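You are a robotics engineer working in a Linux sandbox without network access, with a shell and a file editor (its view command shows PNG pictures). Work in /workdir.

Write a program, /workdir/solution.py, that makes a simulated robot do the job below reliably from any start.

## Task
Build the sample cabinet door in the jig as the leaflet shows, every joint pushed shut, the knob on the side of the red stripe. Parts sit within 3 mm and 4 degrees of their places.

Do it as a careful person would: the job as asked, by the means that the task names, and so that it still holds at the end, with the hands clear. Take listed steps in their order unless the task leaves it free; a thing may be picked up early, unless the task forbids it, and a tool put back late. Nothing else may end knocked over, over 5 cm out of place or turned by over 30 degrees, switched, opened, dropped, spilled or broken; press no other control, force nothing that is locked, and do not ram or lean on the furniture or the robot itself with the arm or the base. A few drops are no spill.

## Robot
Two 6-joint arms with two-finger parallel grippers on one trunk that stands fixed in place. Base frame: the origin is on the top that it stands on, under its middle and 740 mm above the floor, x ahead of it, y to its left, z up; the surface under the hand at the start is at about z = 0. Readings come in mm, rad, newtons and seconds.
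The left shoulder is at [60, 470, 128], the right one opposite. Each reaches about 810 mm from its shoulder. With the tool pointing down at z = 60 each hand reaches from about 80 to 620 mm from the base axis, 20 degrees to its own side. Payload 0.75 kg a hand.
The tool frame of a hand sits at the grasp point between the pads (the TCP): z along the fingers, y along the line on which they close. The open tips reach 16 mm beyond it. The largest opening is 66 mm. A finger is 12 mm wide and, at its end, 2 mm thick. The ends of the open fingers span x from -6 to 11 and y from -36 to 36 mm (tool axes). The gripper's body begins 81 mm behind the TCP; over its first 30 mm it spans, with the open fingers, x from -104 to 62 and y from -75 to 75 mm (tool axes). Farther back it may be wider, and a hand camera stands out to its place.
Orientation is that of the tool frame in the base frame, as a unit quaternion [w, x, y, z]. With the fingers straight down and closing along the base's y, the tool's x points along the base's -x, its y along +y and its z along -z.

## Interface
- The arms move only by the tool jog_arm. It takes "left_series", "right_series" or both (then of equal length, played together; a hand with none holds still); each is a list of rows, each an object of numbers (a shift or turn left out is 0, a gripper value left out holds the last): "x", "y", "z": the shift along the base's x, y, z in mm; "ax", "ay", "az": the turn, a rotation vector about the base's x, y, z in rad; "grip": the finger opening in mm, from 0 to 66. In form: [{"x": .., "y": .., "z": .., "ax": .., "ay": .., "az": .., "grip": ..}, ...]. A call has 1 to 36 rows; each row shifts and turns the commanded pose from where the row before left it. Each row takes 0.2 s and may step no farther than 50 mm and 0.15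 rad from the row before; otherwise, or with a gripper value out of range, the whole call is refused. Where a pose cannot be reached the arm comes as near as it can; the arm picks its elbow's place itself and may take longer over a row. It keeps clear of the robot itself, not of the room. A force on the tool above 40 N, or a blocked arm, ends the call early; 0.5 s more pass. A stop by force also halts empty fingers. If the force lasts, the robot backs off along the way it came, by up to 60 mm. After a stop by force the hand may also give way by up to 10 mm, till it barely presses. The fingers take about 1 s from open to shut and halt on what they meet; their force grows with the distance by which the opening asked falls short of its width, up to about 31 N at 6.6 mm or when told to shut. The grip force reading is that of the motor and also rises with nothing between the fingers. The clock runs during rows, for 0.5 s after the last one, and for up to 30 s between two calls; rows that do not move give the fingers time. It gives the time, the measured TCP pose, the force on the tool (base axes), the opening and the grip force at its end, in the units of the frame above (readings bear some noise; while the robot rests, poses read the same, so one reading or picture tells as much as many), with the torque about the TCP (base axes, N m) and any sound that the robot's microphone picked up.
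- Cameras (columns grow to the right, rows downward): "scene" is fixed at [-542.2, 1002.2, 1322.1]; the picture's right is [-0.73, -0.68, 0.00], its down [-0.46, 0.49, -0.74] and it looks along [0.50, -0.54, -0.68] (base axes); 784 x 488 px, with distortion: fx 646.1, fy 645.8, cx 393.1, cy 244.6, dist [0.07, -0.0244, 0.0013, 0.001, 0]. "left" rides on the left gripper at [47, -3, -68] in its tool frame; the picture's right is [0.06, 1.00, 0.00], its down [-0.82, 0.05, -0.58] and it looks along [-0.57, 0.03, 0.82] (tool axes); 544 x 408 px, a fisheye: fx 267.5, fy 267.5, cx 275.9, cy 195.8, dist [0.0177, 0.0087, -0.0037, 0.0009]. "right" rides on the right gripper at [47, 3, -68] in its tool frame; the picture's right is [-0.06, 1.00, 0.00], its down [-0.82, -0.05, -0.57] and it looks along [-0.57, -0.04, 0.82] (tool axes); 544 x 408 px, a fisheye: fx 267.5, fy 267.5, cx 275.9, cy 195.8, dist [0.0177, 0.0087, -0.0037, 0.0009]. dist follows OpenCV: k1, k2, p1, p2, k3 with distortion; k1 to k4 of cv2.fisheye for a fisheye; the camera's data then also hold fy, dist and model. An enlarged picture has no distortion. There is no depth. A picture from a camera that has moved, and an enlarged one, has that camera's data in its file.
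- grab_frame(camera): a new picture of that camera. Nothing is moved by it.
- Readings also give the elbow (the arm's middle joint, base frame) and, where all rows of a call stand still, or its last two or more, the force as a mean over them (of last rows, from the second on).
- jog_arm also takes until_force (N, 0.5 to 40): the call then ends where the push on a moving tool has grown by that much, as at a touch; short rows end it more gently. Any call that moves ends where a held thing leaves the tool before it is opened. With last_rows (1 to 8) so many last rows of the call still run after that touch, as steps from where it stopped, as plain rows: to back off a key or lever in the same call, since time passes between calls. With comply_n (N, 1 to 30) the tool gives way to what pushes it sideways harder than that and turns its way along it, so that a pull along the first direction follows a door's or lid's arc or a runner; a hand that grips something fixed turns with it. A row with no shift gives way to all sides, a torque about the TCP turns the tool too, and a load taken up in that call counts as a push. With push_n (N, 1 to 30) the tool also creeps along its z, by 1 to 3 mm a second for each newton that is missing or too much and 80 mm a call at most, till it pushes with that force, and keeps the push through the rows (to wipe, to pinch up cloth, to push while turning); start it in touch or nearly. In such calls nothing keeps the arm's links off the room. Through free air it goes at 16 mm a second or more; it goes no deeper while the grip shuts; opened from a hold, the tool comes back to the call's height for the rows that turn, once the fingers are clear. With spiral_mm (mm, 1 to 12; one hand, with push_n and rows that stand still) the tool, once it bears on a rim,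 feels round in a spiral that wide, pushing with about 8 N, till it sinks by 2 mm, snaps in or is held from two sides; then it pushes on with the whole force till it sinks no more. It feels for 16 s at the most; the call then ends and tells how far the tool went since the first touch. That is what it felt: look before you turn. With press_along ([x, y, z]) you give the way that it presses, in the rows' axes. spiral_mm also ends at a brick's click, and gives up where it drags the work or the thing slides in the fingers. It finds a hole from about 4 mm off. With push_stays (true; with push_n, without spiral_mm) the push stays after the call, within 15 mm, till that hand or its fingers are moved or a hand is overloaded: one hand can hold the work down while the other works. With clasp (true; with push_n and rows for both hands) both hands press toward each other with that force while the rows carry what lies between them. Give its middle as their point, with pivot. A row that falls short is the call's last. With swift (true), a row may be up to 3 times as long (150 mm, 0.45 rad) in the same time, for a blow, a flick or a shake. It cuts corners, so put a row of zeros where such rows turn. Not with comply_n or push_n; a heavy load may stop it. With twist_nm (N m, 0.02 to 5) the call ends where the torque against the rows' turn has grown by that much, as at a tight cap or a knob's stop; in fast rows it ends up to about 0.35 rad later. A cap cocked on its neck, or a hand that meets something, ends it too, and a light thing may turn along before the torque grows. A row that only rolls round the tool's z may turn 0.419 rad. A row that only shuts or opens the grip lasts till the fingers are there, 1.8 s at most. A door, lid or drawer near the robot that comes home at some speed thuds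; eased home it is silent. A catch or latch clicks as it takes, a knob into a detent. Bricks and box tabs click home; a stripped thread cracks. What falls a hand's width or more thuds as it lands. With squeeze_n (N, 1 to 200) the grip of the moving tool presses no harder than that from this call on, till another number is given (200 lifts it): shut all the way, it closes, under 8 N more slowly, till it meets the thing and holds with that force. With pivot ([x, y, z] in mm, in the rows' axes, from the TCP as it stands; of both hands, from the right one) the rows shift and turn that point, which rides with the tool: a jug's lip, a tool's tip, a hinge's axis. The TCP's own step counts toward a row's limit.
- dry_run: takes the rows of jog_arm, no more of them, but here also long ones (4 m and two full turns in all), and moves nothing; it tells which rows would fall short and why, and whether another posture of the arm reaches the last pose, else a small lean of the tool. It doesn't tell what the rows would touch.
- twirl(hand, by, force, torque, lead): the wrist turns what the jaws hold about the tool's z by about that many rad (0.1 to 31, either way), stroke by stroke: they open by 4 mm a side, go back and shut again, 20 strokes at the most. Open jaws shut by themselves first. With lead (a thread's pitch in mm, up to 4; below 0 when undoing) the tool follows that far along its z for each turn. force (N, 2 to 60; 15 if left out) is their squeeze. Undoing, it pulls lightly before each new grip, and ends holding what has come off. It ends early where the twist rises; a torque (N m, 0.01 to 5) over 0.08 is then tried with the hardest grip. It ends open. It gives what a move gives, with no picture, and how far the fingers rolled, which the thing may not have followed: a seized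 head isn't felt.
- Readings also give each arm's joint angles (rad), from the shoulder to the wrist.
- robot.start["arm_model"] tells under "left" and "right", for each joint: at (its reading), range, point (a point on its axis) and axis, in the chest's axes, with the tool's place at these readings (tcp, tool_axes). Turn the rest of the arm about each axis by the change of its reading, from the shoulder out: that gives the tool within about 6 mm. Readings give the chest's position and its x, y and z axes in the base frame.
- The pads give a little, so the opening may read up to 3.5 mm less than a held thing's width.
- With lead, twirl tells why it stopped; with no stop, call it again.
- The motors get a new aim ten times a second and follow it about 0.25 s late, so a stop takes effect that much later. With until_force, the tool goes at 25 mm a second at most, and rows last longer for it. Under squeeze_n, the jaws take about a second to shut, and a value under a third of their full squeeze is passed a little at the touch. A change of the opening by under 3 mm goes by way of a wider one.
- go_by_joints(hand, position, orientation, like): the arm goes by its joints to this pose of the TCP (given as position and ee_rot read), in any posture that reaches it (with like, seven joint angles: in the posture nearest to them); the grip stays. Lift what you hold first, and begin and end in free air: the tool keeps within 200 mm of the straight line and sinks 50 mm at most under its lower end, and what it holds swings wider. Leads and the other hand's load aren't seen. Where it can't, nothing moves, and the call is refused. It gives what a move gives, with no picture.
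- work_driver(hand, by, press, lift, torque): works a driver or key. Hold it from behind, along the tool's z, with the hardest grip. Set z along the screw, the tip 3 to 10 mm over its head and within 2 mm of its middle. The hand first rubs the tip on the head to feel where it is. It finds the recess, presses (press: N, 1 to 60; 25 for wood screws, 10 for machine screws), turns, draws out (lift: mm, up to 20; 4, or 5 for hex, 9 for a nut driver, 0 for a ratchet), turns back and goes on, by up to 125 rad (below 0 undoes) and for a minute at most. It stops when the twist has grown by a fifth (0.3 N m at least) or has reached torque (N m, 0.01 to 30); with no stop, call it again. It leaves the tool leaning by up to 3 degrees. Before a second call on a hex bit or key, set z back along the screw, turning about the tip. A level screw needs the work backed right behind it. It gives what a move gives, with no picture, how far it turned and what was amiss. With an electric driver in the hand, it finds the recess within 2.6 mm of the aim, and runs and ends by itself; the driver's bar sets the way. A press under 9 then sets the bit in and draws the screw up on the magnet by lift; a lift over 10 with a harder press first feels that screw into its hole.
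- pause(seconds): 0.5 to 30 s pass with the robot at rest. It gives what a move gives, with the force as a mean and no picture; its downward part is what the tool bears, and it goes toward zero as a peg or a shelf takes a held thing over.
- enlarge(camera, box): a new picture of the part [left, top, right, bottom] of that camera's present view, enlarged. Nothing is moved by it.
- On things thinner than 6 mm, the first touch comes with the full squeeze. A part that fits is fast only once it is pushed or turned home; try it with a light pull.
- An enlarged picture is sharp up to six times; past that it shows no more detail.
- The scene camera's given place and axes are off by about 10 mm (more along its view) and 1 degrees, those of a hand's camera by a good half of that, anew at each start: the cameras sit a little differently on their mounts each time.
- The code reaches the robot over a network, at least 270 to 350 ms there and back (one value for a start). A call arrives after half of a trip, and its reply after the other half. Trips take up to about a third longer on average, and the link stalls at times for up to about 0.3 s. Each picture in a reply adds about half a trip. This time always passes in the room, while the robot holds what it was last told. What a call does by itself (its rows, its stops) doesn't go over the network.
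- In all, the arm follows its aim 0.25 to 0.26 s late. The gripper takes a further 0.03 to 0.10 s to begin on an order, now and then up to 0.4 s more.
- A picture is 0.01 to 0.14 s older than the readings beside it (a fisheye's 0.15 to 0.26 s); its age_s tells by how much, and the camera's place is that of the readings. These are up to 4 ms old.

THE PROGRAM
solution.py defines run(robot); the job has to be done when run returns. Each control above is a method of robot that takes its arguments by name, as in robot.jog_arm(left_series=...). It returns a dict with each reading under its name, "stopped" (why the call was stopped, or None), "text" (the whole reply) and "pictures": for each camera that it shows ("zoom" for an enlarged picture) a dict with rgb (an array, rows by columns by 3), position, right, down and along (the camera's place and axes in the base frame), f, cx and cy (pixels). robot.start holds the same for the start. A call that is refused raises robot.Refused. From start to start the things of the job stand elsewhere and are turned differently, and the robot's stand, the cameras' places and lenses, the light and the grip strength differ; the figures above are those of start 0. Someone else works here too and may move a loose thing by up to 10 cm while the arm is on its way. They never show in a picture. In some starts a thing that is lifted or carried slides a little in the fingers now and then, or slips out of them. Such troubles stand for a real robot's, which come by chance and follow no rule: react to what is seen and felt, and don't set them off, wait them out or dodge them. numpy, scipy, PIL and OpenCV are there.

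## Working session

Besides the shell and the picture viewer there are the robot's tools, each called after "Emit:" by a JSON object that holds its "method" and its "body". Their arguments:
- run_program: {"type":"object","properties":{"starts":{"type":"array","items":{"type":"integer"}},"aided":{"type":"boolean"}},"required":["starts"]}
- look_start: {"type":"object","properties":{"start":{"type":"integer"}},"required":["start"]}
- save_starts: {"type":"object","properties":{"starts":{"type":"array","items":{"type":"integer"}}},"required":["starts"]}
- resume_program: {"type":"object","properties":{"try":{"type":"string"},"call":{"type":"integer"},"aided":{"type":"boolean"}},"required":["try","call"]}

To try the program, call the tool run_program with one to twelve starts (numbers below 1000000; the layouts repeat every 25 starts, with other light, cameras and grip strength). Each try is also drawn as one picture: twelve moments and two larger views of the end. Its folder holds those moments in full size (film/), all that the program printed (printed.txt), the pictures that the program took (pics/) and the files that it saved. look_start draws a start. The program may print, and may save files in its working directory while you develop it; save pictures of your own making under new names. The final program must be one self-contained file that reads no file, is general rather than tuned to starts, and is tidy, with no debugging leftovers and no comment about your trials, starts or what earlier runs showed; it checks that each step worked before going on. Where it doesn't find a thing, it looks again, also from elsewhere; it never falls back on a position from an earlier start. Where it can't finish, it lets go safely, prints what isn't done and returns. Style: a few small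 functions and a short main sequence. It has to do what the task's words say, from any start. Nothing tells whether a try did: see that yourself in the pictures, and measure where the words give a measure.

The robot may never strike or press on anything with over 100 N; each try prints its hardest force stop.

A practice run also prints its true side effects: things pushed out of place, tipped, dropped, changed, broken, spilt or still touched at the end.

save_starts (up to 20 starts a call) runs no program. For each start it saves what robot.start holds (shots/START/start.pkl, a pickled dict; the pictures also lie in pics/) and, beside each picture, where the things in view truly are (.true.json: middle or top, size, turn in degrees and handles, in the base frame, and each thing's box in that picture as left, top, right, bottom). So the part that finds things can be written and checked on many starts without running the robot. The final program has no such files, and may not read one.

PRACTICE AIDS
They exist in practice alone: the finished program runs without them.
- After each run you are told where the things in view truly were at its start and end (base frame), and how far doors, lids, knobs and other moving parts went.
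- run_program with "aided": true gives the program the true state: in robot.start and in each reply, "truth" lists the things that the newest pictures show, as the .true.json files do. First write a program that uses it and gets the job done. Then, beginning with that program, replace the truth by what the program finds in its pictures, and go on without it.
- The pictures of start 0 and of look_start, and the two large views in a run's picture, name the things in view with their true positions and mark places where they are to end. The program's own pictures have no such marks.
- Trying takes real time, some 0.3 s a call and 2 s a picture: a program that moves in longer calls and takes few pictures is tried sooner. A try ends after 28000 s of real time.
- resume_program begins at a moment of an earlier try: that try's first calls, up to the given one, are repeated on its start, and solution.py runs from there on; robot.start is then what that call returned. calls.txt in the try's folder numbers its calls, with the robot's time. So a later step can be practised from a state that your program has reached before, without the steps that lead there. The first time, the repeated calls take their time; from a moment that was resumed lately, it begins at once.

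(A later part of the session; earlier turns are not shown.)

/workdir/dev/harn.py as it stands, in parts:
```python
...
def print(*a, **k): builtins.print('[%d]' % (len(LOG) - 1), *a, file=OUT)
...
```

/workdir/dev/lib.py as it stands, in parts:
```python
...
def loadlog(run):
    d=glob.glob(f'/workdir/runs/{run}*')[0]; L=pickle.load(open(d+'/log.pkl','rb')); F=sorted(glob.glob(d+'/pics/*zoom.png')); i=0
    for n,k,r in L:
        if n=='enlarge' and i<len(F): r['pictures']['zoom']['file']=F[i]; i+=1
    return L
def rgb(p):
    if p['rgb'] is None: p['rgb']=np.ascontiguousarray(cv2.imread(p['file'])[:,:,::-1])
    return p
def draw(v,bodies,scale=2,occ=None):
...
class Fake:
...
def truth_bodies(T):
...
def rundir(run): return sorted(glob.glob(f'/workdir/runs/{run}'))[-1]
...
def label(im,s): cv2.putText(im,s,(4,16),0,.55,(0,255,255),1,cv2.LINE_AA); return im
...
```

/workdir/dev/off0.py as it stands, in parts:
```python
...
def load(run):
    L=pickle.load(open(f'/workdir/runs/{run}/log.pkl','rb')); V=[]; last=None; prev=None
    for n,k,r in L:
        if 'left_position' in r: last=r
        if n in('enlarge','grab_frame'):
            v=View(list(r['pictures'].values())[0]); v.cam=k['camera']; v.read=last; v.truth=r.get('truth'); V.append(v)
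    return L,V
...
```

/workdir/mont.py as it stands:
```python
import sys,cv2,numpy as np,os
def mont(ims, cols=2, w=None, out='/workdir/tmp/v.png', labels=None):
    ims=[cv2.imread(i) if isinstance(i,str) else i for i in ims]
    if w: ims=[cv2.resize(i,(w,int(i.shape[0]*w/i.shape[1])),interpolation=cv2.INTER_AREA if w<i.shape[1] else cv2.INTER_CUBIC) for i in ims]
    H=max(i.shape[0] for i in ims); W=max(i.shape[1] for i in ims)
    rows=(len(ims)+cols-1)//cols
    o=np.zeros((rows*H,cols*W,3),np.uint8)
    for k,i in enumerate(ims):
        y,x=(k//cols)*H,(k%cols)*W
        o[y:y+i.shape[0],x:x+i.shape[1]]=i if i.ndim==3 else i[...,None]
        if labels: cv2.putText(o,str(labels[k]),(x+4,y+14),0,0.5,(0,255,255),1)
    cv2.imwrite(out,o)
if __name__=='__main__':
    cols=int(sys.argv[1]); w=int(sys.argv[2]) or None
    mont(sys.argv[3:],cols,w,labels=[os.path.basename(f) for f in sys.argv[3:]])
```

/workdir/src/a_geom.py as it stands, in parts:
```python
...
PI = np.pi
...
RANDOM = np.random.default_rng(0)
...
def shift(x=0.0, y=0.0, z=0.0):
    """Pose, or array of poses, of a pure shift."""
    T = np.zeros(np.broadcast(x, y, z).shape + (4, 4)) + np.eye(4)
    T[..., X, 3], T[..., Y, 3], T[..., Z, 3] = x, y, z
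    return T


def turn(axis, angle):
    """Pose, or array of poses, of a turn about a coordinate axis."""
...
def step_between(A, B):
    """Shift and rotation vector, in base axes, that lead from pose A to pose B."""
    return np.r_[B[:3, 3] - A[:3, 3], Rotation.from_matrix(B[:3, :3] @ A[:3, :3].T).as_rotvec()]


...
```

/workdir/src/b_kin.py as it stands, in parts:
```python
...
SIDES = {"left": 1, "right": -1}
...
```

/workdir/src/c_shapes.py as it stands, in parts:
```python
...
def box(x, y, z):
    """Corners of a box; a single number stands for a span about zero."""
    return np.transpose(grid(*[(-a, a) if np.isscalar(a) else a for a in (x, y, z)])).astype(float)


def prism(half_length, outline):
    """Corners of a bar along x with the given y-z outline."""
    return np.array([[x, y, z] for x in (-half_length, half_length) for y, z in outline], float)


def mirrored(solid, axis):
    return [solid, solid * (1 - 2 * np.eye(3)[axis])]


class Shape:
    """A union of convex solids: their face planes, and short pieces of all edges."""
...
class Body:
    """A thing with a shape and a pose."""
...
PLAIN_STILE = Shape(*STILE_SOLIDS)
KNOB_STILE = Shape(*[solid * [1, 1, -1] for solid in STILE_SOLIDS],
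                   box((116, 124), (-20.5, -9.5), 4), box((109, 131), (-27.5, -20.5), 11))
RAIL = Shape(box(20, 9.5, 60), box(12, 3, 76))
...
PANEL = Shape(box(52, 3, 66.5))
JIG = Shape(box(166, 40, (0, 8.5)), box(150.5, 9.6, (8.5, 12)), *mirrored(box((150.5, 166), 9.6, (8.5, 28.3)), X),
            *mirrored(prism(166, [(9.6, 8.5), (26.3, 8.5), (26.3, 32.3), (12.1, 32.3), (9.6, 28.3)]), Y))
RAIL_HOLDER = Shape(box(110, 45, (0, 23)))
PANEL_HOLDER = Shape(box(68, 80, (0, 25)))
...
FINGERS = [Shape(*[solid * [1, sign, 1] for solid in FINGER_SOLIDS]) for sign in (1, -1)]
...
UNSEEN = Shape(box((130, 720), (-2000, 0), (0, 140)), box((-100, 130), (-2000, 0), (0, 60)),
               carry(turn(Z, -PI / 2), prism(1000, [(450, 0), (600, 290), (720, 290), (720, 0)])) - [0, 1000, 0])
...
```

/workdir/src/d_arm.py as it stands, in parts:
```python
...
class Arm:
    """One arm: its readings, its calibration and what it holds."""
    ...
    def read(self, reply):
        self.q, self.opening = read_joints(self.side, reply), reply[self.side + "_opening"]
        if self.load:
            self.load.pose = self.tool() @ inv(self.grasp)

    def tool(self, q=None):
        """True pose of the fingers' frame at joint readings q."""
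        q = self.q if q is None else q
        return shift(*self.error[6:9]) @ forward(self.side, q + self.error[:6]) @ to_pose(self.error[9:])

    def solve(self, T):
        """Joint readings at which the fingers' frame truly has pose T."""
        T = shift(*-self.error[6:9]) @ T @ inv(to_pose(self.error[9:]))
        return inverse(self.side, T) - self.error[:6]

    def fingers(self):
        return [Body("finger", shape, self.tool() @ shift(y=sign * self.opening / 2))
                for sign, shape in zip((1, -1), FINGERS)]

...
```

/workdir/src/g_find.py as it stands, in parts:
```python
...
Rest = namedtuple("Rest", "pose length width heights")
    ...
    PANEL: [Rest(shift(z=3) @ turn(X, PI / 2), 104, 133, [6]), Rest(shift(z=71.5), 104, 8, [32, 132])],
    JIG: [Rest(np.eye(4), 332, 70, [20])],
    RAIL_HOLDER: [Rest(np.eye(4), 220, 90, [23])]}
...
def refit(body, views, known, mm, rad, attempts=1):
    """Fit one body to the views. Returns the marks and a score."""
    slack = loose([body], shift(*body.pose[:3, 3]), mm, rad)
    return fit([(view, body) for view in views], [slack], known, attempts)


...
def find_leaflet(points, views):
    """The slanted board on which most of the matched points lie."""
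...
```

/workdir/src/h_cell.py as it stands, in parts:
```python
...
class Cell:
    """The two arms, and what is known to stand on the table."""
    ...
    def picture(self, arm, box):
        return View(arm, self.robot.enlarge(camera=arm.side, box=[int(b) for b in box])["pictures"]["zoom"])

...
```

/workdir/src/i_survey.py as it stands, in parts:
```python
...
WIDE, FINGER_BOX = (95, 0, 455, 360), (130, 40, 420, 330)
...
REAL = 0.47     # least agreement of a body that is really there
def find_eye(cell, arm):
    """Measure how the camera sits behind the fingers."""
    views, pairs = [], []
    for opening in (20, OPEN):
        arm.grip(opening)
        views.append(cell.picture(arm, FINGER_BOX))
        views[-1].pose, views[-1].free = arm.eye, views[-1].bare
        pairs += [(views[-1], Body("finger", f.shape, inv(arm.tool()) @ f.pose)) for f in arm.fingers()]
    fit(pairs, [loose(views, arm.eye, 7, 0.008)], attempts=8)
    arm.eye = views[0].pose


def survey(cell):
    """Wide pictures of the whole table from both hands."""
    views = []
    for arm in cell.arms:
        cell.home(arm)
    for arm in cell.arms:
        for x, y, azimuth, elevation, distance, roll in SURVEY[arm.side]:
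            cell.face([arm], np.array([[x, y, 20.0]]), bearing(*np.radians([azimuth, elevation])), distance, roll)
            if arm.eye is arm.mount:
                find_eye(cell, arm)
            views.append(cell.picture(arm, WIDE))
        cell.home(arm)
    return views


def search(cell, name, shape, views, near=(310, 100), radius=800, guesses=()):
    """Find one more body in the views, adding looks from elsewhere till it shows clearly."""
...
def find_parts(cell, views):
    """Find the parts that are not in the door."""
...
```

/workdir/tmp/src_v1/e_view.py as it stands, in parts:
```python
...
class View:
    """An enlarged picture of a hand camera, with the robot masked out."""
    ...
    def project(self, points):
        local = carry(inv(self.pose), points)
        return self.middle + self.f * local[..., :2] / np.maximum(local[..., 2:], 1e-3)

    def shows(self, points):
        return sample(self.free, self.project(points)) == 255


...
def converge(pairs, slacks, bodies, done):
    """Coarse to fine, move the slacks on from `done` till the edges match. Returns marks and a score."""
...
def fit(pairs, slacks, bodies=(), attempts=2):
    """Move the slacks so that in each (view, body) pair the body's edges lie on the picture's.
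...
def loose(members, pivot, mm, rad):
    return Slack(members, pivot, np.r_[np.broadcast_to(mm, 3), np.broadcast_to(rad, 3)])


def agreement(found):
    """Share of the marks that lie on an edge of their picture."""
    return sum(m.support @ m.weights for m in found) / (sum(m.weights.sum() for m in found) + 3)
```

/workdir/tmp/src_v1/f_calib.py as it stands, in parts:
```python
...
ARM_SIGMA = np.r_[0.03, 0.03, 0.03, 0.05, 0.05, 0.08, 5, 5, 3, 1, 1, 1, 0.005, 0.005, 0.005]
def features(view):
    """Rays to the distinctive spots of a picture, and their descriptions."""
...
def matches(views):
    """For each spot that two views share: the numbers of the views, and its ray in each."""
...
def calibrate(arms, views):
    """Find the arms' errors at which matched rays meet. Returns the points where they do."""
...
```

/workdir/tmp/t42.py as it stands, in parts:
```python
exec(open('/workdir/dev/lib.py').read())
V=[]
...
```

View /workdir/tmp/v.png

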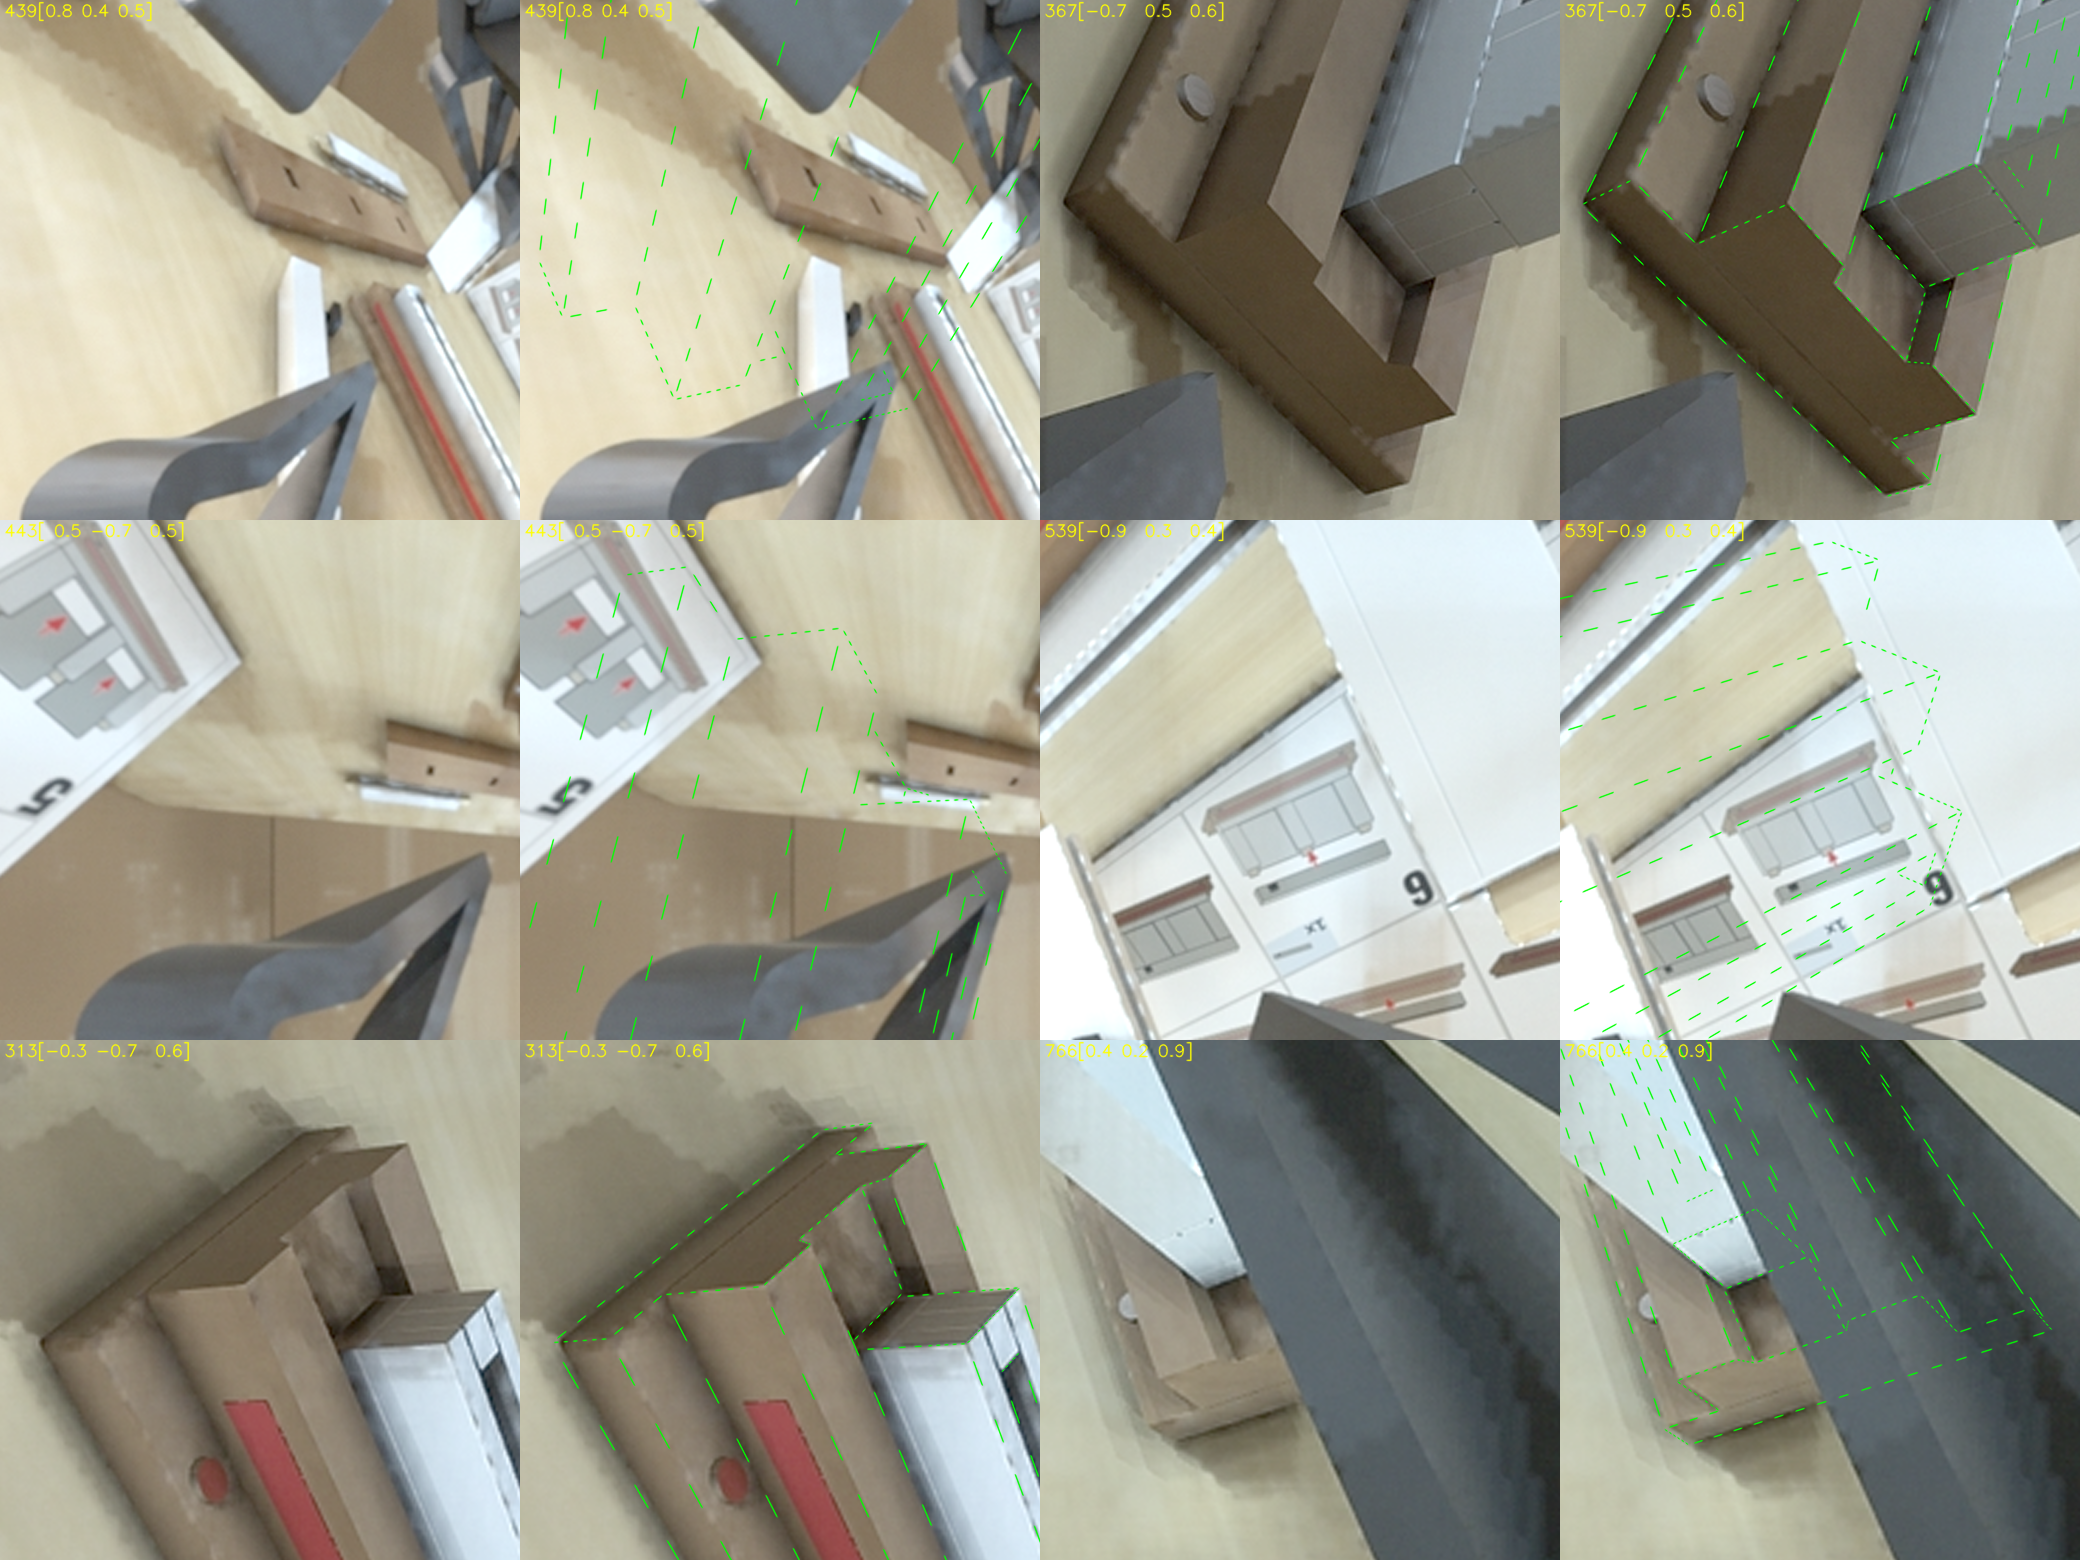

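```bash
cd /workdir && ls runs/015_start3/pics | grep -c zoom.png; ls runs/015_start3/pics | head -8; ls runs/015_start3/pics | tail -4; du -sh runs/015_start3 runs; df -h /workdir | tail -1; ls runs/015_start3
```

```text
209
000_left.json
000_left.png
000_right.json
000_right.png
000_scene.json
000_scene.png
007_zoom.json
007_zoom.png
993_zoom.json
993_zoom.png
994_zoom.json
994_zoom.png
104M	runs/015_start3
1.1G	runs
/dev/vda        252G  2.9G   79G   4% /
calls.txt
ck_157.pkl
ck_178.pkl
ck_244.pkl
ck_299.pkl
ck_355.pkl
ck_377.pkl
ck_444.pkl
ck_499.pkl
ck_544.pkl
ck_566.pkl
ck_68.pkl
ck_720.pkl
ck_781.pkl
ck_890.pkl
ck_912.pkl
film
film.png
fits.pkl
log.pkl
out.txt
pics
printed.txt
solution.py
```

```bash
cd /workdir && python - <<'E'
import re
p='dev/lib.py'; s=open(p).read()
s=s.replace("sorted(glob.glob(d+'/pics/*zoom.png'))","sorted(glob.glob(d+'/pics/*zoom.png'),key=lambda f:int(os.path.basename(f).split('_')[0]))")
s+='''
def rebuild(run,upto=None):
    """calibrated cell, wide views and later views of a run's first survey, and the truth at the start"""
    L=loadlog(run); VS,FS=pickle.load(open(rundir(run)+'/fits.pkl','rb')); cell=Cell(Fake(L)); arms={a.side:a for a in cell.arms}; wide=[]; later=[]; T={}
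    for F in FS:
        if len(F['things'])>1 and isinstance(F['things'][1],tuple) and F['things'][1][0]=='finger': arms[VS[F['things'][0]]['side']].eye=F['after'][0]
    for i,(n,k,r) in enumerate(L[:upto]):
        for x in r.get('truth') or []: T.setdefault((x['name'],round(x['centre'][0]/8),round(x['centre'][1]/8)),x) if len(wide)<17 and not later else 0
        if i and 'left_position' in r:
            for a in cell.arms: a.read(r)
        if n=='enlarge' and k['box']!=list(FINGER_BOX):
            if len(wide)==16 and upto is None: break
            v=View(arms[k['camera']],rgb(r['pictures']['zoom'])); v.n=i; (wide if len(wide)<16 else later).append(v)
    pts=calibrate(cell.arms,wide)
    for v in later: v.pose=v.arm.tool(v.q)@v.arm.eye
    return cell,wide,later,pts,list(T.values())
'''
open(p,'w').write(s)
p='src/c_shapes.py'; s=open(p).read()
a=s.index('JIG = Shape'); b=s.index('RAIL_HOLDER =')
s=s[:a]+'''JIG = Shape(box(168, 40, (0, 12)), *mirrored(box((150.5, 168), 9.8, (12, 28)), X),
            *mirrored(prism(168, [(9.8, 12), (26, 12), (26, 32), (12, 32), (9.8, 28)]), Y))
'''+s[b:]
open(p,'w').write(s)
p='src/g_find.py'; s=open(p).read()
s=s.replace("Rest(np.eye(4), 332, 70, [20])","Rest(np.eye(4), 336, 70, [20])")
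open(p,'w').write(s)
E
cat > tmp/t43.py <<'E'
exec(open('/workdir/dev/lib.py').read())
cell,V,later,pts,T=rebuild(sys.argv[1]); print([a.error.round(3) for a in cell.arms])
tp=pts[(abs(pts[:,2])<15)]; c=np.linalg.lstsq(np.c_[tp[:,:2]-[300,0],np.ones(len(tp))],tp[:,2],rcond=None)[0]; print(len(tp),c*[57,57,1])
cell.bodies.append(find_leaflet(pts,V)); jig=search(cell,'jig',JIG,V); cell.door=[jig]; print(step_between(shift(310,-20)@turn(Z,PI/2),jig.pose)*[1,1,1,57,57,57]); find_parts(cell,V)
ims=[]
for b in (cell.loose[0],cell.loose[4]):
    c=[]
    for v in V:
        px=v.project(b.corners); n=v.shows(b.corners).mean()
        if n>.5: c.append((n,v,px))
    for n,v,px in c[:8]:
        s=np.ptp(px,axis=0).max()+30; k=380/s; x,y=(np.maximum((px.min(0)+px.max(0)-s)/2,0)*k).astype(int)
        ims.append(label(np.ascontiguousarray(draw(v,[b],k,cell.bodies)[y:y+380,x:x+380]),str(v.n)))
mont(ims,4)
E
time python tmp/t43.py 015_start13
```

```text
[array([ 0.01, -0.  , -0.01, -0.03, -0.  ,  0.01, -0.03, -2.12, -2.82, -1.52, -0.04,  1.44,  0.  ,  0.01,  0.  ]), array([-0.01, -0.02,  0.02,  0.02,  0.01, -0.01,  0.03,  2.12,  2.82, -0.3 , -0.61,  0.91, -0.  ,  0.  , -0.  ])]
60 [-0.24 -0.11  3.6 ]
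   search jig 0.58 [308. -18.   5.]
[-2.48  2.19  4.61  0.45 -2.6  -0.17]
   search stile 0.5 [ 99. 169.  23.]
   search stile 0.6 [427. -35.  24.]
   search rail 0.58 [221. 119.  14.]
   search rail 0.53 [389. 193.  17.]
   search rail 0.61 [219. 358.  32.]
   search panel 0.59 [ 207. -327.   73.]
   search panel 0.57 [ 279. -383.   74.]
real	0m27.667s
user	0m41.316s
sys	0m0.530s
```

View /workdir/tmp/v.png

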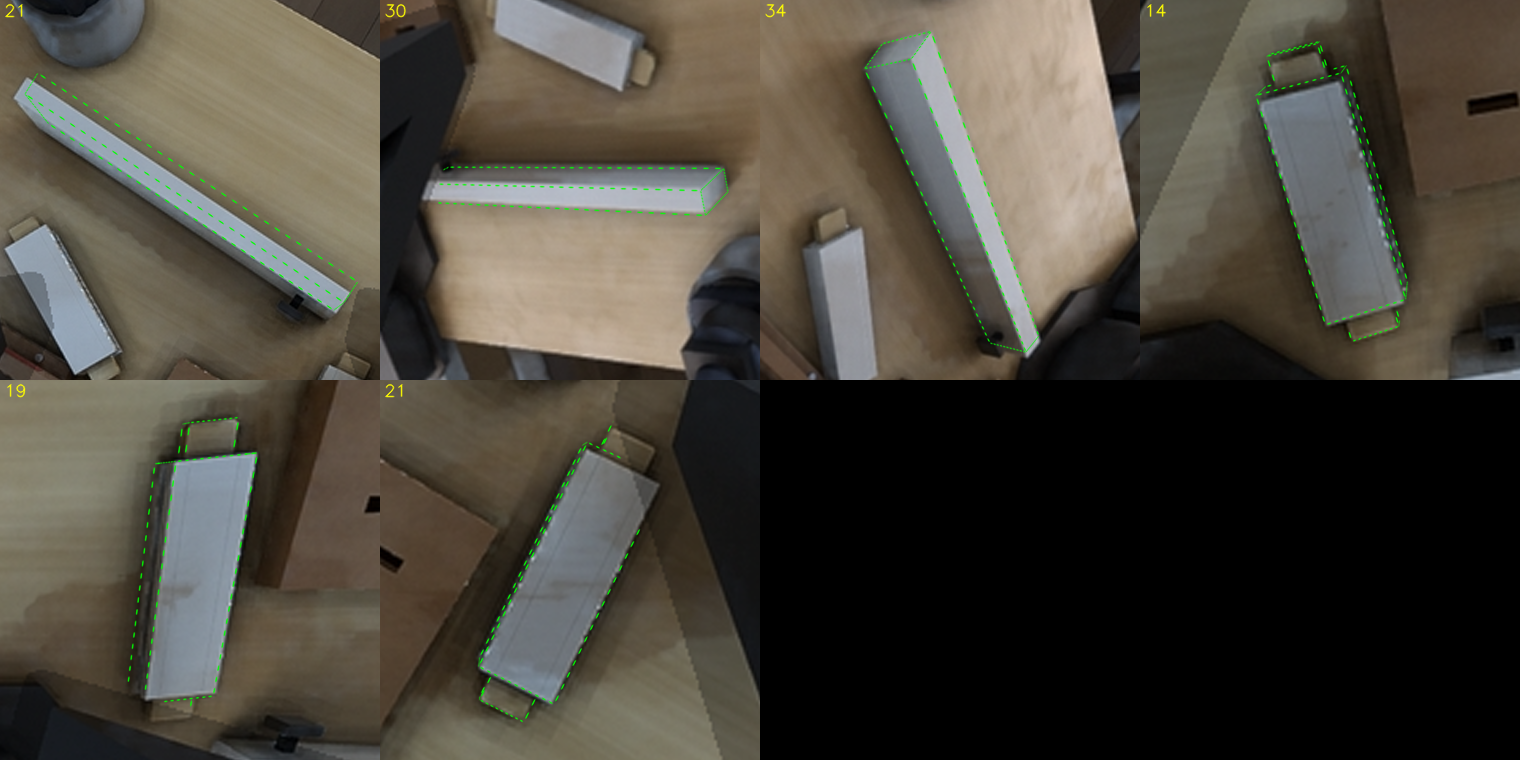

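```bash
cd /workdir && cat > tmp/t44.py <<'E'
exec(open('/workdir/dev/lib.py').read())
for run in sys.argv[1:]:
    cell,V,later,pts,T=rebuild(run); print(run,len(pts))
    for a in cell.arms: print('  eye',(step_between(a.mount,a.eye)*[1,1,1,57,57,57]).round(1),'err',(a.error[:6]*57).round(1),a.error[6:12].round(1))
    (n,rays)=matches(V); M=np.zeros((16,16),int)
    poses=np.array([v.pose for v in V])[n]; (a,b),(h,t)=np.einsum("...ij,...j->...i",poses[...,:3,:3],rays),poses[...,:3,3]; oa,ob=np.cross(t-h,a),np.cross(t-h,b); miss=(oa*b).sum(1)/norm(np.hstack([oa,ob]),axis=1)
    np.add.at(M,tuple(n[:,abs(miss)<.002]),1); print('  inliers',(M+M.T).sum(1),'all',np.bincount(n.ravel(),minlength=16),'LR',M[:8,8:].sum(),'feat',[len(features(v)[0]) for v in V[::3]])
E
python tmp/t44.py 015_start13 012_start13 015_start9 015_start3 015_start22
```

```text
015_start13 961
  eye [-3.7  5.4  2.2 -0.1  0.2  0.4] err [ 0.3 -0.1 -0.3 -1.9 -0.   0.5] [-0.  -2.1 -2.8 -1.5 -0.   1.4]
  eye [ 3.5  3.3 -6.9  0.3  0.5 -0.4] err [-0.4 -1.2  0.9  1.1  0.8 -0.5] [ 0.   2.1  2.8 -0.3 -0.6  0.9]
  inliers [ 62 248  80 126  25   4  53  37 140 273 262 168 322  54  32  36] all [529 679 553 616 251 237 415 402 522 656 668 575 659 366 335 353] LR 367 feat [759, 695, 573, 817, 648, 578]
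012_start13 1208
  eye [-9.3  6.1 18.2 -0.   0.5  0.4] err [ 0.2 -0.2 -0.5 -1.9 -0.5  0.9] [-0.3 -0.  -0.8 -0.4  0.6  0.3]
  eye [ 3.5  3.5 -7.3  0.4  0.6 -0.3] err [-0.8 -0.6  0.8  1.1  0.8 -0.5] [ 0.3  0.   0.8 -0.7 -0.1  1. ]
  inliers [166 315 188 203  50  12 117  77 165 292 240 160 302  54  30  45] all [568 652 628 608 308 247 479 352 537 629 660 515 620 342 336 325] LR 462 feat [817, 741, 657, 868, 662, 560]
015_start9 836
  eye [ 13.3  -8.5 -18.3   0.1  -0.1  -0.3] err [ 0.1  0.1 -0.1 -0.7 -0.3 -0.5] [ 0.1 -0.3  0.8 -0.9  1.  -0.4]
  eye [-2.  -0.8 -5.3 -0.  -0.   0.7] err [ 0.   0.  -0.2 -0.2  0.1  1.7] [-0.1  0.3 -0.8 -0.8 -0.   0.7]
  inliers [ 80 210 135 147  72   8  36  28 115 200 195 107 232  38  17  52] all [412 584 442 561 388 255 309 365 476 536 584 482 574 409 275 414] LR 322 feat [843, 861, 648, 1016, 935, 829]
015_start3 1649
  eye [-2.9 -0.3  1.7  0.2  0.  -0. ] err [ 0.3 -0.  -0.4 -1.1 -1.1 -2.3] [ 0.3 -0.8 -0.5 -1.3  0.6 -0.6]
  eye [ 8.5  1.5 -9.2  0.4 -0.4  0.1] err [ 0.4 -0.1  0.1 -2.2 -1.1  1.9] [-0.3  0.8  0.5 -0.3 -0.6  1.3]
  inliers [242 411 218 235  52  10  44  73 203 498 342 330 491  91  21  37] all [632 881 673 727 277 251 372 468 611 858 741 790 862 465 311 403] LR 591 feat [796, 838, 606, 986, 913, 609]
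015_start22 1076
  eye [-0.3  4.1 11.2 -0.2 -0.1  0.4] err [-0.9  0.2  0.3  2.6  0.1  0.9] [-0.8 -0.1 -0.8 -0.7 -1.1  0.3]
  eye [ 0.7  1.7  2.6  0.3  0.1 -0.2] err [-0.7 -0.1  0.5  1.8  0.9 -0.8] [ 0.8  0.1  0.8 -0.7 -0.1  1. ]
  inliers [197 261 190 133  42  21  47  46 108 313 197 192 288  51  21  45] all [617 691 582 551 371 291 404 419 511 726 570 685 662 434 337 429] LR 375 feat [829, 919, 811, 1074, 793, 589]
```

```bash
cd /workdir && cat > tmp/t45.py <<'E'
exec(open('/workdir/dev/lib.py').read())
D=[]
for run in sorted(os.path.basename(d) for d in glob.glob('runs/009*')+glob.glob('runs/01[0125]*')):
    L=loadlog(run); cell=Cell(Fake(L)); arms={a.side:a for a in cell.arms}; P={s:[] for s in SIDES}
    for i,(n,k,r) in enumerate(L[:50]):
        if i and 'left_position' in r:
            for a in cell.arms: a.read(r)
        if n=='enlarge' and k['box'][0]==130 and len(P[k['camera']])<2:
            a=arms[k['camera']]; v=View(a,rgb(r['pictures']['zoom'])); v.free=v.bare; v.arm=None; P[a.side].append((v.__dict__,[inv(a.tool())@f.pose for f in a.fingers()]))
    D+=[(run,s,arms[s].mount,P[s]) for s in SIDES]
pickle.dump(D,open('tmp/eyes.pkl','wb')); print(len(D))
E
python tmp/t45.py
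cat > tmp/t46.py <<'E'
exec(open('/workdir/dev/lib.py').read())
cv2.setNumThreads(1)
for run,s,mount,P in pickle.load(open('tmp/eyes.pkl','rb'))[int(sys.argv[1])::2]:
    V=[];pairs=[]
    for d,F in P:
        v=View.__new__(View); v.__dict__=d; V.append(v); pairs+=[(v,Body('f',sh,T)) for sh,T in zip(FINGERS,F)]
    R=[]
    for k in range(12):
        for v in V: v.pose=mount
        f,sc=converge(pairs,[loose(V,mount,[7,7,14],0.008)],[],np.r_[RANDOM.normal(0,.7,2),np.linspace(-2,2,12)[k],0,0,0]); R.append((sc,agreement(f),step_between(np.eye(4),inv(mount)@V[0].pose)*[1,1,1,57,57,57]))
    R.sort(key=lambda r:-r[0]); good=[norm(r[2][:3]-R[0][2][:3])<2.5 for r in R]; nx=next((r for r,g in zip(R,good) if not g),R[0])
    print(run[:3],run[9:],s[0],R[0][2].round(1),'score %.0f share %.2f'%R[0][:2],'hits',sum(good),'next %.0f'%nx[0],nx[2][:3].round())
E
(OMP_NUM_THREADS=1 python tmp/t46.py 0 > tmp/a.txt & OMP_NUM_THREADS=1 python tmp/t46.py 1 > tmp/b.txt; wait); cat tmp/a.txt tmp/b.txt
```

```text
66
009 50 l [ 6.2 -7.4 -4.7 -0.1 -0.3 -0.2] score 57 share 0.67 hits 7 next -3 [  7.   1. -13.]
009 51 l [-1.7  2.8 -6.9  0.5 -0.2  0.4] score 58 share 0.63 hits 10 next 0 [ -0. -10.  13.]
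009 52 l [ 1.6  2.5 -2.   0.1  0.1  0.3] score 59 share 0.63 hits 9 next -20 [-4. 20.  4.]
009 53 l [-6.7 -6.  -3.6  0.  -0.1 -0.7] score 52 share 0.65 hits 5 next -13 [ 5.  2. 18.]
009 54 l [ 1.9 -3.  -6.   0.3 -0.1  0.6] score 61 share 0.66 hits 9 next -5 [ 2. -3.  1.]
009 55 l [-1.   0.1 -0.5  0.3  0.7 -0.7] score 56 share 0.66 hits 12 next 56 [-1.  0. -0.]
009 56 l [-5.2 -0.6 -7.1 -0.1  0.4 -0.6] score 58 share 0.64 hits 9 next -1 [-2.  6. -4.]
009 57 l [ 1.6  1.1 16.2  0.3  0.1  0. ] score 47 share 0.66 hits 10 next -20 [ 1.  6. -2.]
009 58 l [-0.4 -0.4 -8.3  0.1 -0.1 -0. ] score 59 share 0.63 hits 10 next -2 [ 3.  3. 10.]
009 59 l [-5.2  0.4  0.   0.3 -0.3  0.6] score 61 share 0.69 hits 10 next -8 [ 3. -1. -8.]
009 60 l [-0.1 -7.6 -8.4 -0.3 -0.1 -0. ] score 51 share 0.61 hits 6 next -5 [-1.  1. -2.]
009 61 l [ 0.1 -4.3  4.4  0.4 -0.2  0.3] score 56 share 0.66 hits 9 next -13 [ 0.  6. -6.]
010 62 l [-1.3  1.5 10.2  0.2 -0.4  0. ] score 55 share 0.68 hits 11 next -8 [-7.  3. -2.]
010 63 l [-3.  -2.2 15.8 -0.5  0.3 -0.3] score 47 share 0.68 hits 8 next 9 [-2. -0. 12.]
010 64 l [ 1.6 -4.9  2.7  0.2 -0.2  0.3] score 55 share 0.65 hits 8 next -2 [ 4. -6. 11.]
010 66 l [ 6.6 -1.6  5.5  0.5 -0.5 -0.1] score 55 share 0.67 hits 9 next -1 [ 2.  0. -6.]
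010 68 l [ 6.1 -1.6 -9.3 -0.3 -0.1 -0. ] score 58 share 0.64 hits 8 next 9 [ 5.  8. -3.]
010 69 l [ 6.1  5.9  2.2  0.  -0.5  0.4] score 58 share 0.66 hits 7 next -10 [  2. -12.  13.]
010 70 l [-1.6 -3.  -0.8 -0.  -0.1 -0.2] score 56 share 0.64 hits 5 next 11 [  1.   0. -10.]
010 71 l [ -4.5  -8.7 -16.1   0.2  -0.    0.3] score 56 share 0.64 hits 4 next -0 [ -6.  -2. -12.]
010 72 l [-3.9  6.5 -0.1  0.2 -0.2  0.4] score 59 share 0.64 hits 4 next 4 [-5.  1. 19.]
010 73 l [-7.2  1.3 -2.5 -0.1  0.2 -0.4] score 55 share 0.64 hits 9 next 6 [-5.  3. -9.]
010 74 l [ 2.2 -5.1  9.4 -0.2 -0.1 -0.7] score 51 share 0.66 hits 7 next -4 [ 4. -1. -7.]
011 13 l [ 5.4 -2.6 20.8  0.6 -0.1  0.3] score 39 share 0.65 hits 5 next -13 [  2. -14. -20.]
011 22 l [ 4.  -6.   9.5 -0.2 -0.1  0.4] score 50 share 0.66 hits 6 next -3 [ 3.  8. -5.]
011 9 l [ -7.7  -0.8 -23.4  -0.1   0.1  -0.4] score 59 share 0.65 hits 6 next 13 [-7. -5. -5.]
012 13 l [ 5.5 -2.6 20.5  0.5 -0.2  0.3] score 40 share 0.65 hits 5 next -7 [ 1.  1. 11.]
012 22 l [ 4.  -5.9  9.9 -0.1 -0.   0.4] score 51 share 0.67 hits 8 next -6 [-1.  0. -8.]
012 9 l [ -7.5  -0.6 -23.5  -0.   -0.   -0.4] score 59 share 0.65 hits 6 next 14 [-7. -5. -5.]
015 13 l [ 5.5 -2.6 20.7  0.5 -0.1  0.3] score 40 share 0.65 hits 5 next -10 [-0.  1.  3.]
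015 22 l [ 4.  -5.9  9.5 -0.1 -0.1  0.4] score 51 share 0.67 hits 5 next -6 [  3.  17. -14.]
015 3 l [-0.4  1.4  3.   0.1 -0.2 -0.1] score 60 share 0.67 hits 11 next -30 [  6.  -5. -37.]
015 9 l [ -7.4  -0.8 -22.9  -0.1  -0.1  -0.3] score 58 share 0.64 hits 8 next 14 [-8. -4. -5.]Traceback (most recent call last):
  File "/workdir/tmp/t46.py", line 10, in <module>
    f,sc=converge(pairs,[loose(V,mount,[7,7,14],0.008)],[],np.r_[RANDOM.normal(0,.7,2),np.linspace(-2,2,12)[k],0,0,0]); R.append((sc,agreement(f),step_between(np.eye(4),inv(mount)@V[0].pose)*[1,1,1,57,57,57]))
                                                                                                                                                                                    ~^^^
IndexError: list index out of range
```

```bash
cd /workdir && python - <<'E'
p='src/i_survey.py'; s=open(p).read()
s=s.replace('''    fit(pairs, [loose(views, arm.eye, 7, 0.008)], attempts=8)
    arm.eye = views[0].pose
''','''    if agreement(fit(pairs, [loose(views, arm.eye, [7, 7, 15], 0.008)], attempts=24)[0]) > REAL:
        arm.eye = views[0].pose
''')
s=s.replace('''            if arm.eye is arm.mount:
                find_eye(cell, arm)
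            views.append(cell.picture(arm, WIDE))
''','''            if arm.eye is arm.mount:
                find_eye(cell, arm)
            views.append(cell.picture(arm, WIDE))
''')
open(p,'w').write(s)
E
cat > dev/data.py <<'E'
# cache of survey data: tmp/sv_RUN.pkl = (arms, wide views, matches, truth)
exec(open('/workdir/dev/lib.py').read())
cv2.setNumThreads(1)
RUNS=sorted(os.path.basename(d) for d in glob.glob('/workdir/runs/009*')+glob.glob('/workdir/runs/01[05]*'))
def make(run):
    L=loadlog(run); cell=Cell(Fake(L)); arms={a.side:a for a in cell.arms}; P={s:[] for s in SIDES}; V=[]; T={}
    for i,(n,k,r) in enumerate(L[:70]):
        if len(V)==16: break
        for x in r.get('truth') or []: T.setdefault((x['name'],round(x['centre'][0]/8),round(x['centre'][1]/8)),x)
        if i and 'left_position' in r:
            for a in cell.arms: a.read(r)
        if n=='enlarge':
            a=arms[k['camera']]; v=View(a,rgb(r['pictures']['zoom'])); v.n=i
            if k['box'][0]==130:
                v.pose,v.free=a.eye,v.bare; P[a.side]+=[(v,Body('f',f.shape,inv(a.tool())@f.pose)) for f in a.fingers()]
                if len(P[a.side])==4:
                    sh=agreement(fit(P[a.side],[loose(list({v for v,b in P[a.side]}),a.eye,[7,7,15],.008)],attempts=24)[0]); a.eye=v.pose
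                    if sh<.58: print(run,a.side,'eye',sh)
            elif k['box'][0]==95: V.append(v)
    for a in cell.arms: a.robot=None; a.lens=dict(a.lens)
    M=matches(V); pickle.dump(([a.__dict__|{'other':None} for a in cell.arms],[v.__dict__|{'arm':v.arm.side} for v in V],M,list(T.values())),open(f'/workdir/tmp/sv_{run}.pkl','wb'))
def cached(run):
    A,VD,M,T=pickle.load(open(f'/workdir/tmp/sv_{run}.pkl','rb')); cell=Cell.__new__(Cell); cell.arms=[]; V=[]
    for d in A: a=Arm.__new__(Arm); a.__dict__=d; cell.arms.append(a)
    cell.arms[0].other,cell.arms[1].other=cell.arms[::-1]; cell.bodies,cell.door,cell.loose=[],[],[]; cell.unseen=Body('unseen',UNSEEN,shift(y=800))
    for d in VD: v=View.__new__(View); v.__dict__=d; v.arm=cell.arms[v.arm=='right']; V.append(v)
    return cell,V,M,T
E
cat > tmp/t47.py <<'E'
exec(open('/workdir/dev/data.py').read())
for r in RUNS[int(sys.argv[1])::2]: make(r)
E
export OMP_NUM_THREADS=1 OPENBLAS_NUM_THREADS=1; time (python tmp/t47.py 0 & python tmp/t47.py 1; wait); ls tmp/sv_* | wc -l
```

```text
015_start3 right eye 0.5769152522331019
27
real	0m34.148s
user	0m58.994s
sys	0m5.834s
```

```bash
cd /workdir && cat > tmp/t48.py <<'E'
exec(open('/workdir/dev/data.py').read())
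def calibrate2(arms, views, M, flat):
    numbers, rays = M
    def crossings(x):
        for arm, part in zip(arms, x.reshape(2, -1)):
            arm.error = part * ARM_SIGMA
        for view in views:
            view.pose = view.arm.tool(view.q) @ view.arm.eye
        poses = np.array([view.pose for view in views])[numbers]
        (a, b), (here, there) = np.einsum("...ij,...j->...i", poses[..., :3, :3], rays), poses[..., :3, 3]
        off_a, off_b, normal = np.cross(there - here, a), np.cross(there - here, b), np.cross(a, b)
        depth = (off_b * normal).sum(1) / (normal * normal).sum(1)
        points = here + a * depth[:, None]
        return np.r_[(off_a * b).sum(1) / norm(np.hstack([off_a, off_b]), axis=1), points[:, Z] * norm(normal, axis=1) / 1000 * flat], points
    x = np.zeros(2 * len(ARM_SIGMA))
    for scale in np.geomspace(0.06, 0.002, 20):
        miss = crossings(x)[0]
        J = np.transpose([crossings(x + d)[0] - miss for d in np.eye(len(x)) / 1000]) * 1000
        trust = 1 / (3 * scale ** 2 * (1 + (miss / scale) ** 2) ** 2)
        n=len(miss)//2; trust[n:] *= trust[:n] * 3 * scale ** 2 * (scale < 0.01)
        x = x - np.linalg.solve(J.T * trust @ J + np.eye(len(x)), J.T * trust @ miss + x)
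    miss, points = crossings(x)
    return points[abs(miss[:n]) < 0.002]
def judge(cell,V,T):
    B=truth_bodies(T); h=[b for b in B if b.shape is RAIL_HOLDER]; B=[b for b in B if b.shape in (PLAIN_STILE,KNOB_STILE,RAIL,PANEL)]; E=[]; S=[]
    for b in B:
        t=b.pose; S.append(agreement(refit(b,V,B,5,0.02,2)[0])); E.append(step_between(t,b.pose)*[1,1,1,57,57,57])
    return np.array(E),np.array(S)
for run in RUNS[int(sys.argv[1])::2]:
    cell,V,M,T=cached(run); out=run[4:].ljust(8)
    for flat in (0,1):
        p=calibrate2(cell.arms,V,M,flat); E,S=judge(cell,V,T); m=np.median(E,0)
        out+='| tab %3d z %4.1f zspr %.1f xyspr %.1f tilt %4.1f %4.1f share %.2f min %.2f '%((abs(p[:,2])<5).sum(),m[2],np.sort(abs(E[:,2]-m[2]))[-2],np.sort(norm(E[:,:2]-m[:2],axis=1))[-2],m[3],m[4],S.mean(),S.min())
    print(out,flush=True)
E
export OMP_NUM_THREADS=1 OPENBLAS_NUM_THREADS=1; time (python tmp/t48.py 0 >tmp/a.txt & python tmp/t48.py 1 > tmp/b.txt; wait); cat tmp/a.txt tmp/b.txt
```

```text
start50 | tab  22 z -1.3 zspr 0.8 xyspr 3.7 tilt -0.1 -0.8 share 0.67 min 0.60 | tab  37 z -7.2 zspr 1.2 xyspr 3.7 tilt  0.0 -0.7 share 0.67 min 0.60 
start52 | tab  31 z  0.6 zspr 1.1 xyspr 1.2 tilt -0.2 -0.9 share 0.67 min 0.55 | tab  65 z -4.5 zspr 7.4 xyspr 1.9 tilt  0.0 -0.8 share 0.68 min 0.61 
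start54 | tab  44 z -1.8 zspr 2.6 xyspr 2.2 tilt  0.0 -0.4 share 0.66 min 0.55 | tab  74 z -7.6 zspr 4.5 xyspr 2.5 tilt  0.0 -0.5 share 0.67 min 0.55 
start56 | tab  22 z -2.0 zspr 0.7 xyspr 2.4 tilt -0.7 -0.5 share 0.68 min 0.64 | tab  39 z -9.2 zspr 0.8 xyspr 3.1 tilt -0.7 -0.5 share 0.68 min 0.63 
start58 | tab  27 z -2.1 zspr 1.5 xyspr 1.6 tilt -0.0 -0.3 share 0.65 min 0.56 | tab  62 z -9.9 zspr 8.1 xyspr 1.9 tilt -0.1  0.2 share 0.64 min 0.57 
start60 | tab  27 z -4.4 zspr 1.4 xyspr 3.9 tilt  0.5 -0.4 share 0.61 min 0.48 | tab  71 z -11.4 zspr 13.1 xyspr 4.1 tilt  0.4 -0.4 share 0.62 min 0.46 
start62 | tab  25 z  0.7 zspr 3.7 xyspr 4.6 tilt  0.8 -1.4 share 0.65 min 0.55 | tab  38 z -3.7 zspr 4.7 xyspr 4.4 tilt  0.4 -1.4 share 0.64 min 0.54 
start64 | tab  25 z  2.9 zspr 2.4 xyspr 8.1 tilt -0.5  0.2 share 0.66 min 0.59 | tab  50 z -4.1 zspr 3.1 xyspr 8.0 tilt -0.6  0.2 share 0.66 min 0.59 
start68 | tab  32 z -0.8 zspr 1.4 xyspr 5.1 tilt  0.3 -0.1 share 0.68 min 0.60 | tab  74 z -8.2 zspr 5.5 xyspr 3.4 tilt  0.2  0.1 share 0.67 min 0.60 
start70 | tab  28 z  0.4 zspr 1.0 xyspr 11.5 tilt  0.1 -0.6 share 0.54 min 0.24 | tab  31 z -2.4 zspr 3.2 xyspr 11.1 tilt  0.2 -0.5 share 0.56 min 0.26 
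start72 | tab  24 z  0.6 zspr 2.5 xyspr 3.9 tilt -0.2  0.0 share 0.66 min 0.54 | tab  43 z -8.9 zspr 3.9 xyspr 4.2 tilt -0.2 -0.1 share 0.66 min 0.54 
start74 | tab  33 z -0.3 zspr 1.3 xyspr 2.7 tilt  0.2 -0.3 share 0.62 min 0.48 | tab  33 z -5.0 zspr 3.6 xyspr 3.8 tilt  0.1 -0.1 share 0.63 min 0.50 
start22 | tab  72 z -2.0 zspr 1.1 xyspr 1.0 tilt  0.1 -0.3 share 0.68 min 0.62 | tab 119 z -7.1 zspr 2.5 xyspr 1.3 tilt -0.2 -0.2 share 0.68 min 0.62 
start9  | tab  57 z -0.7 zspr 0.9 xyspr 1.6 tilt  0.3 -0.3 share 0.69 min 0.62 | tab  63 z -3.7 zspr 0.6 xyspr 1.7 tilt  0.1 -0.2 share 0.69 min 0.62 
start51 | tab  18 z  2.7 zspr 1.3 xyspr 4.2 tilt -0.1 -0.4 share 0.67 min 0.50 | tab  60 z -7.3 zspr 3.8 xyspr 4.2 tilt  0.1 -0.2 share 0.67 min 0.54 
start53 | tab  22 z  1.0 zspr 1.9 xyspr 2.3 tilt -0.3 -0.7 share 0.65 min 0.56 | tab  44 z -6.8 zspr 7.9 xyspr 2.7 tilt -0.2 -0.6 share 0.66 min 0.55 
start55 | tab  15 z  2.5 zspr 0.9 xyspr 1.7 tilt -0.1 -1.0 share 0.66 min 0.49 | tab  32 z -3.9 zspr 7.5 xyspr 1.8 tilt -0.1 -0.9 share 0.68 min 0.52 
start57 | tab  47 z  0.2 zspr 0.4 xyspr 4.3 tilt  0.1 -0.5 share 0.68 min 0.56 | tab  73 z -7.0 zspr 4.1 xyspr 4.3 tilt  0.4  0.0 share 0.68 min 0.57 
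start59 | tab  35 z -0.7 zspr 2.3 xyspr 1.2 tilt  0.1 -0.5 share 0.68 min 0.60 | tab  34 z -4.4 zspr 1.5 xyspr 1.6 tilt  0.1 -0.5 share 0.69 min 0.58 
start61 | tab  11 z  3.8 zspr 3.7 xyspr 2.1 tilt  0.3 -1.0 share 0.65 min 0.52 | tab  43 z -2.4 zspr 5.9 xyspr 2.3 tilt  0.3 -1.0 share 0.66 min 0.53 
start63 | tab  12 z  3.6 zspr 3.2 xyspr 4.4 tilt -0.1 -0.8 share 0.66 min 0.54 | tab  30 z -3.8 zspr 4.2 xyspr 4.2 tilt -0.2 -0.5 share 0.66 min 0.53 
start66 | tab  14 z  4.0 zspr 1.5 xyspr 1.6 tilt -0.2 -0.5 share 0.66 min 0.54 | tab  48 z -4.3 zspr 3.1 xyspr 1.6 tilt -0.2 -0.4 share 0.66 min 0.55 
start69 | tab  31 z  0.1 zspr 2.6 xyspr 2.2 tilt  0.1 -0.2 share 0.67 min 0.53 | tab  33 z -4.5 zspr 3.8 xyspr 3.0 tilt  0.0 -0.4 share 0.68 min 0.53 
start71 | tab  29 z -2.9 zspr 1.8 xyspr 4.0 tilt -0.1  0.2 share 0.64 min 0.50 | tab  40 z -8.2 zspr 5.6 xyspr 4.1 tilt  0.1  0.4 share 0.63 min 0.51 
start73 | tab  19 z  3.3 zspr 1.5 xyspr 2.3 tilt -0.6 -1.7 share 0.64 min 0.52 | tab  70 z -9.2 zspr 10.2 xyspr 1.8 tilt -0.1 -0.4 share 0.63 min 0.58 
start13 | tab  62 z  0.9 zspr 1.4 xyspr 3.9 tilt -0.0 -0.8 share 0.68 min 0.61 | tab  74 z -4.6 zspr 1.2 xyspr 4.1 tilt -0.3 -0.5 share 0.68 min 0.62 
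start3  | tab  58 z  0.4 zspr 1.2 xyspr 1.7 tilt -0.2 -0.5 share 0.66 min 0.58 | tab 122 z -8.2 zspr 0.8 xyspr 2.1 tilt -0.3 -0.6 share 0.65 min 0.58 
real	0m54.840s
user	1m45.155s
sys	0m0.840s
```

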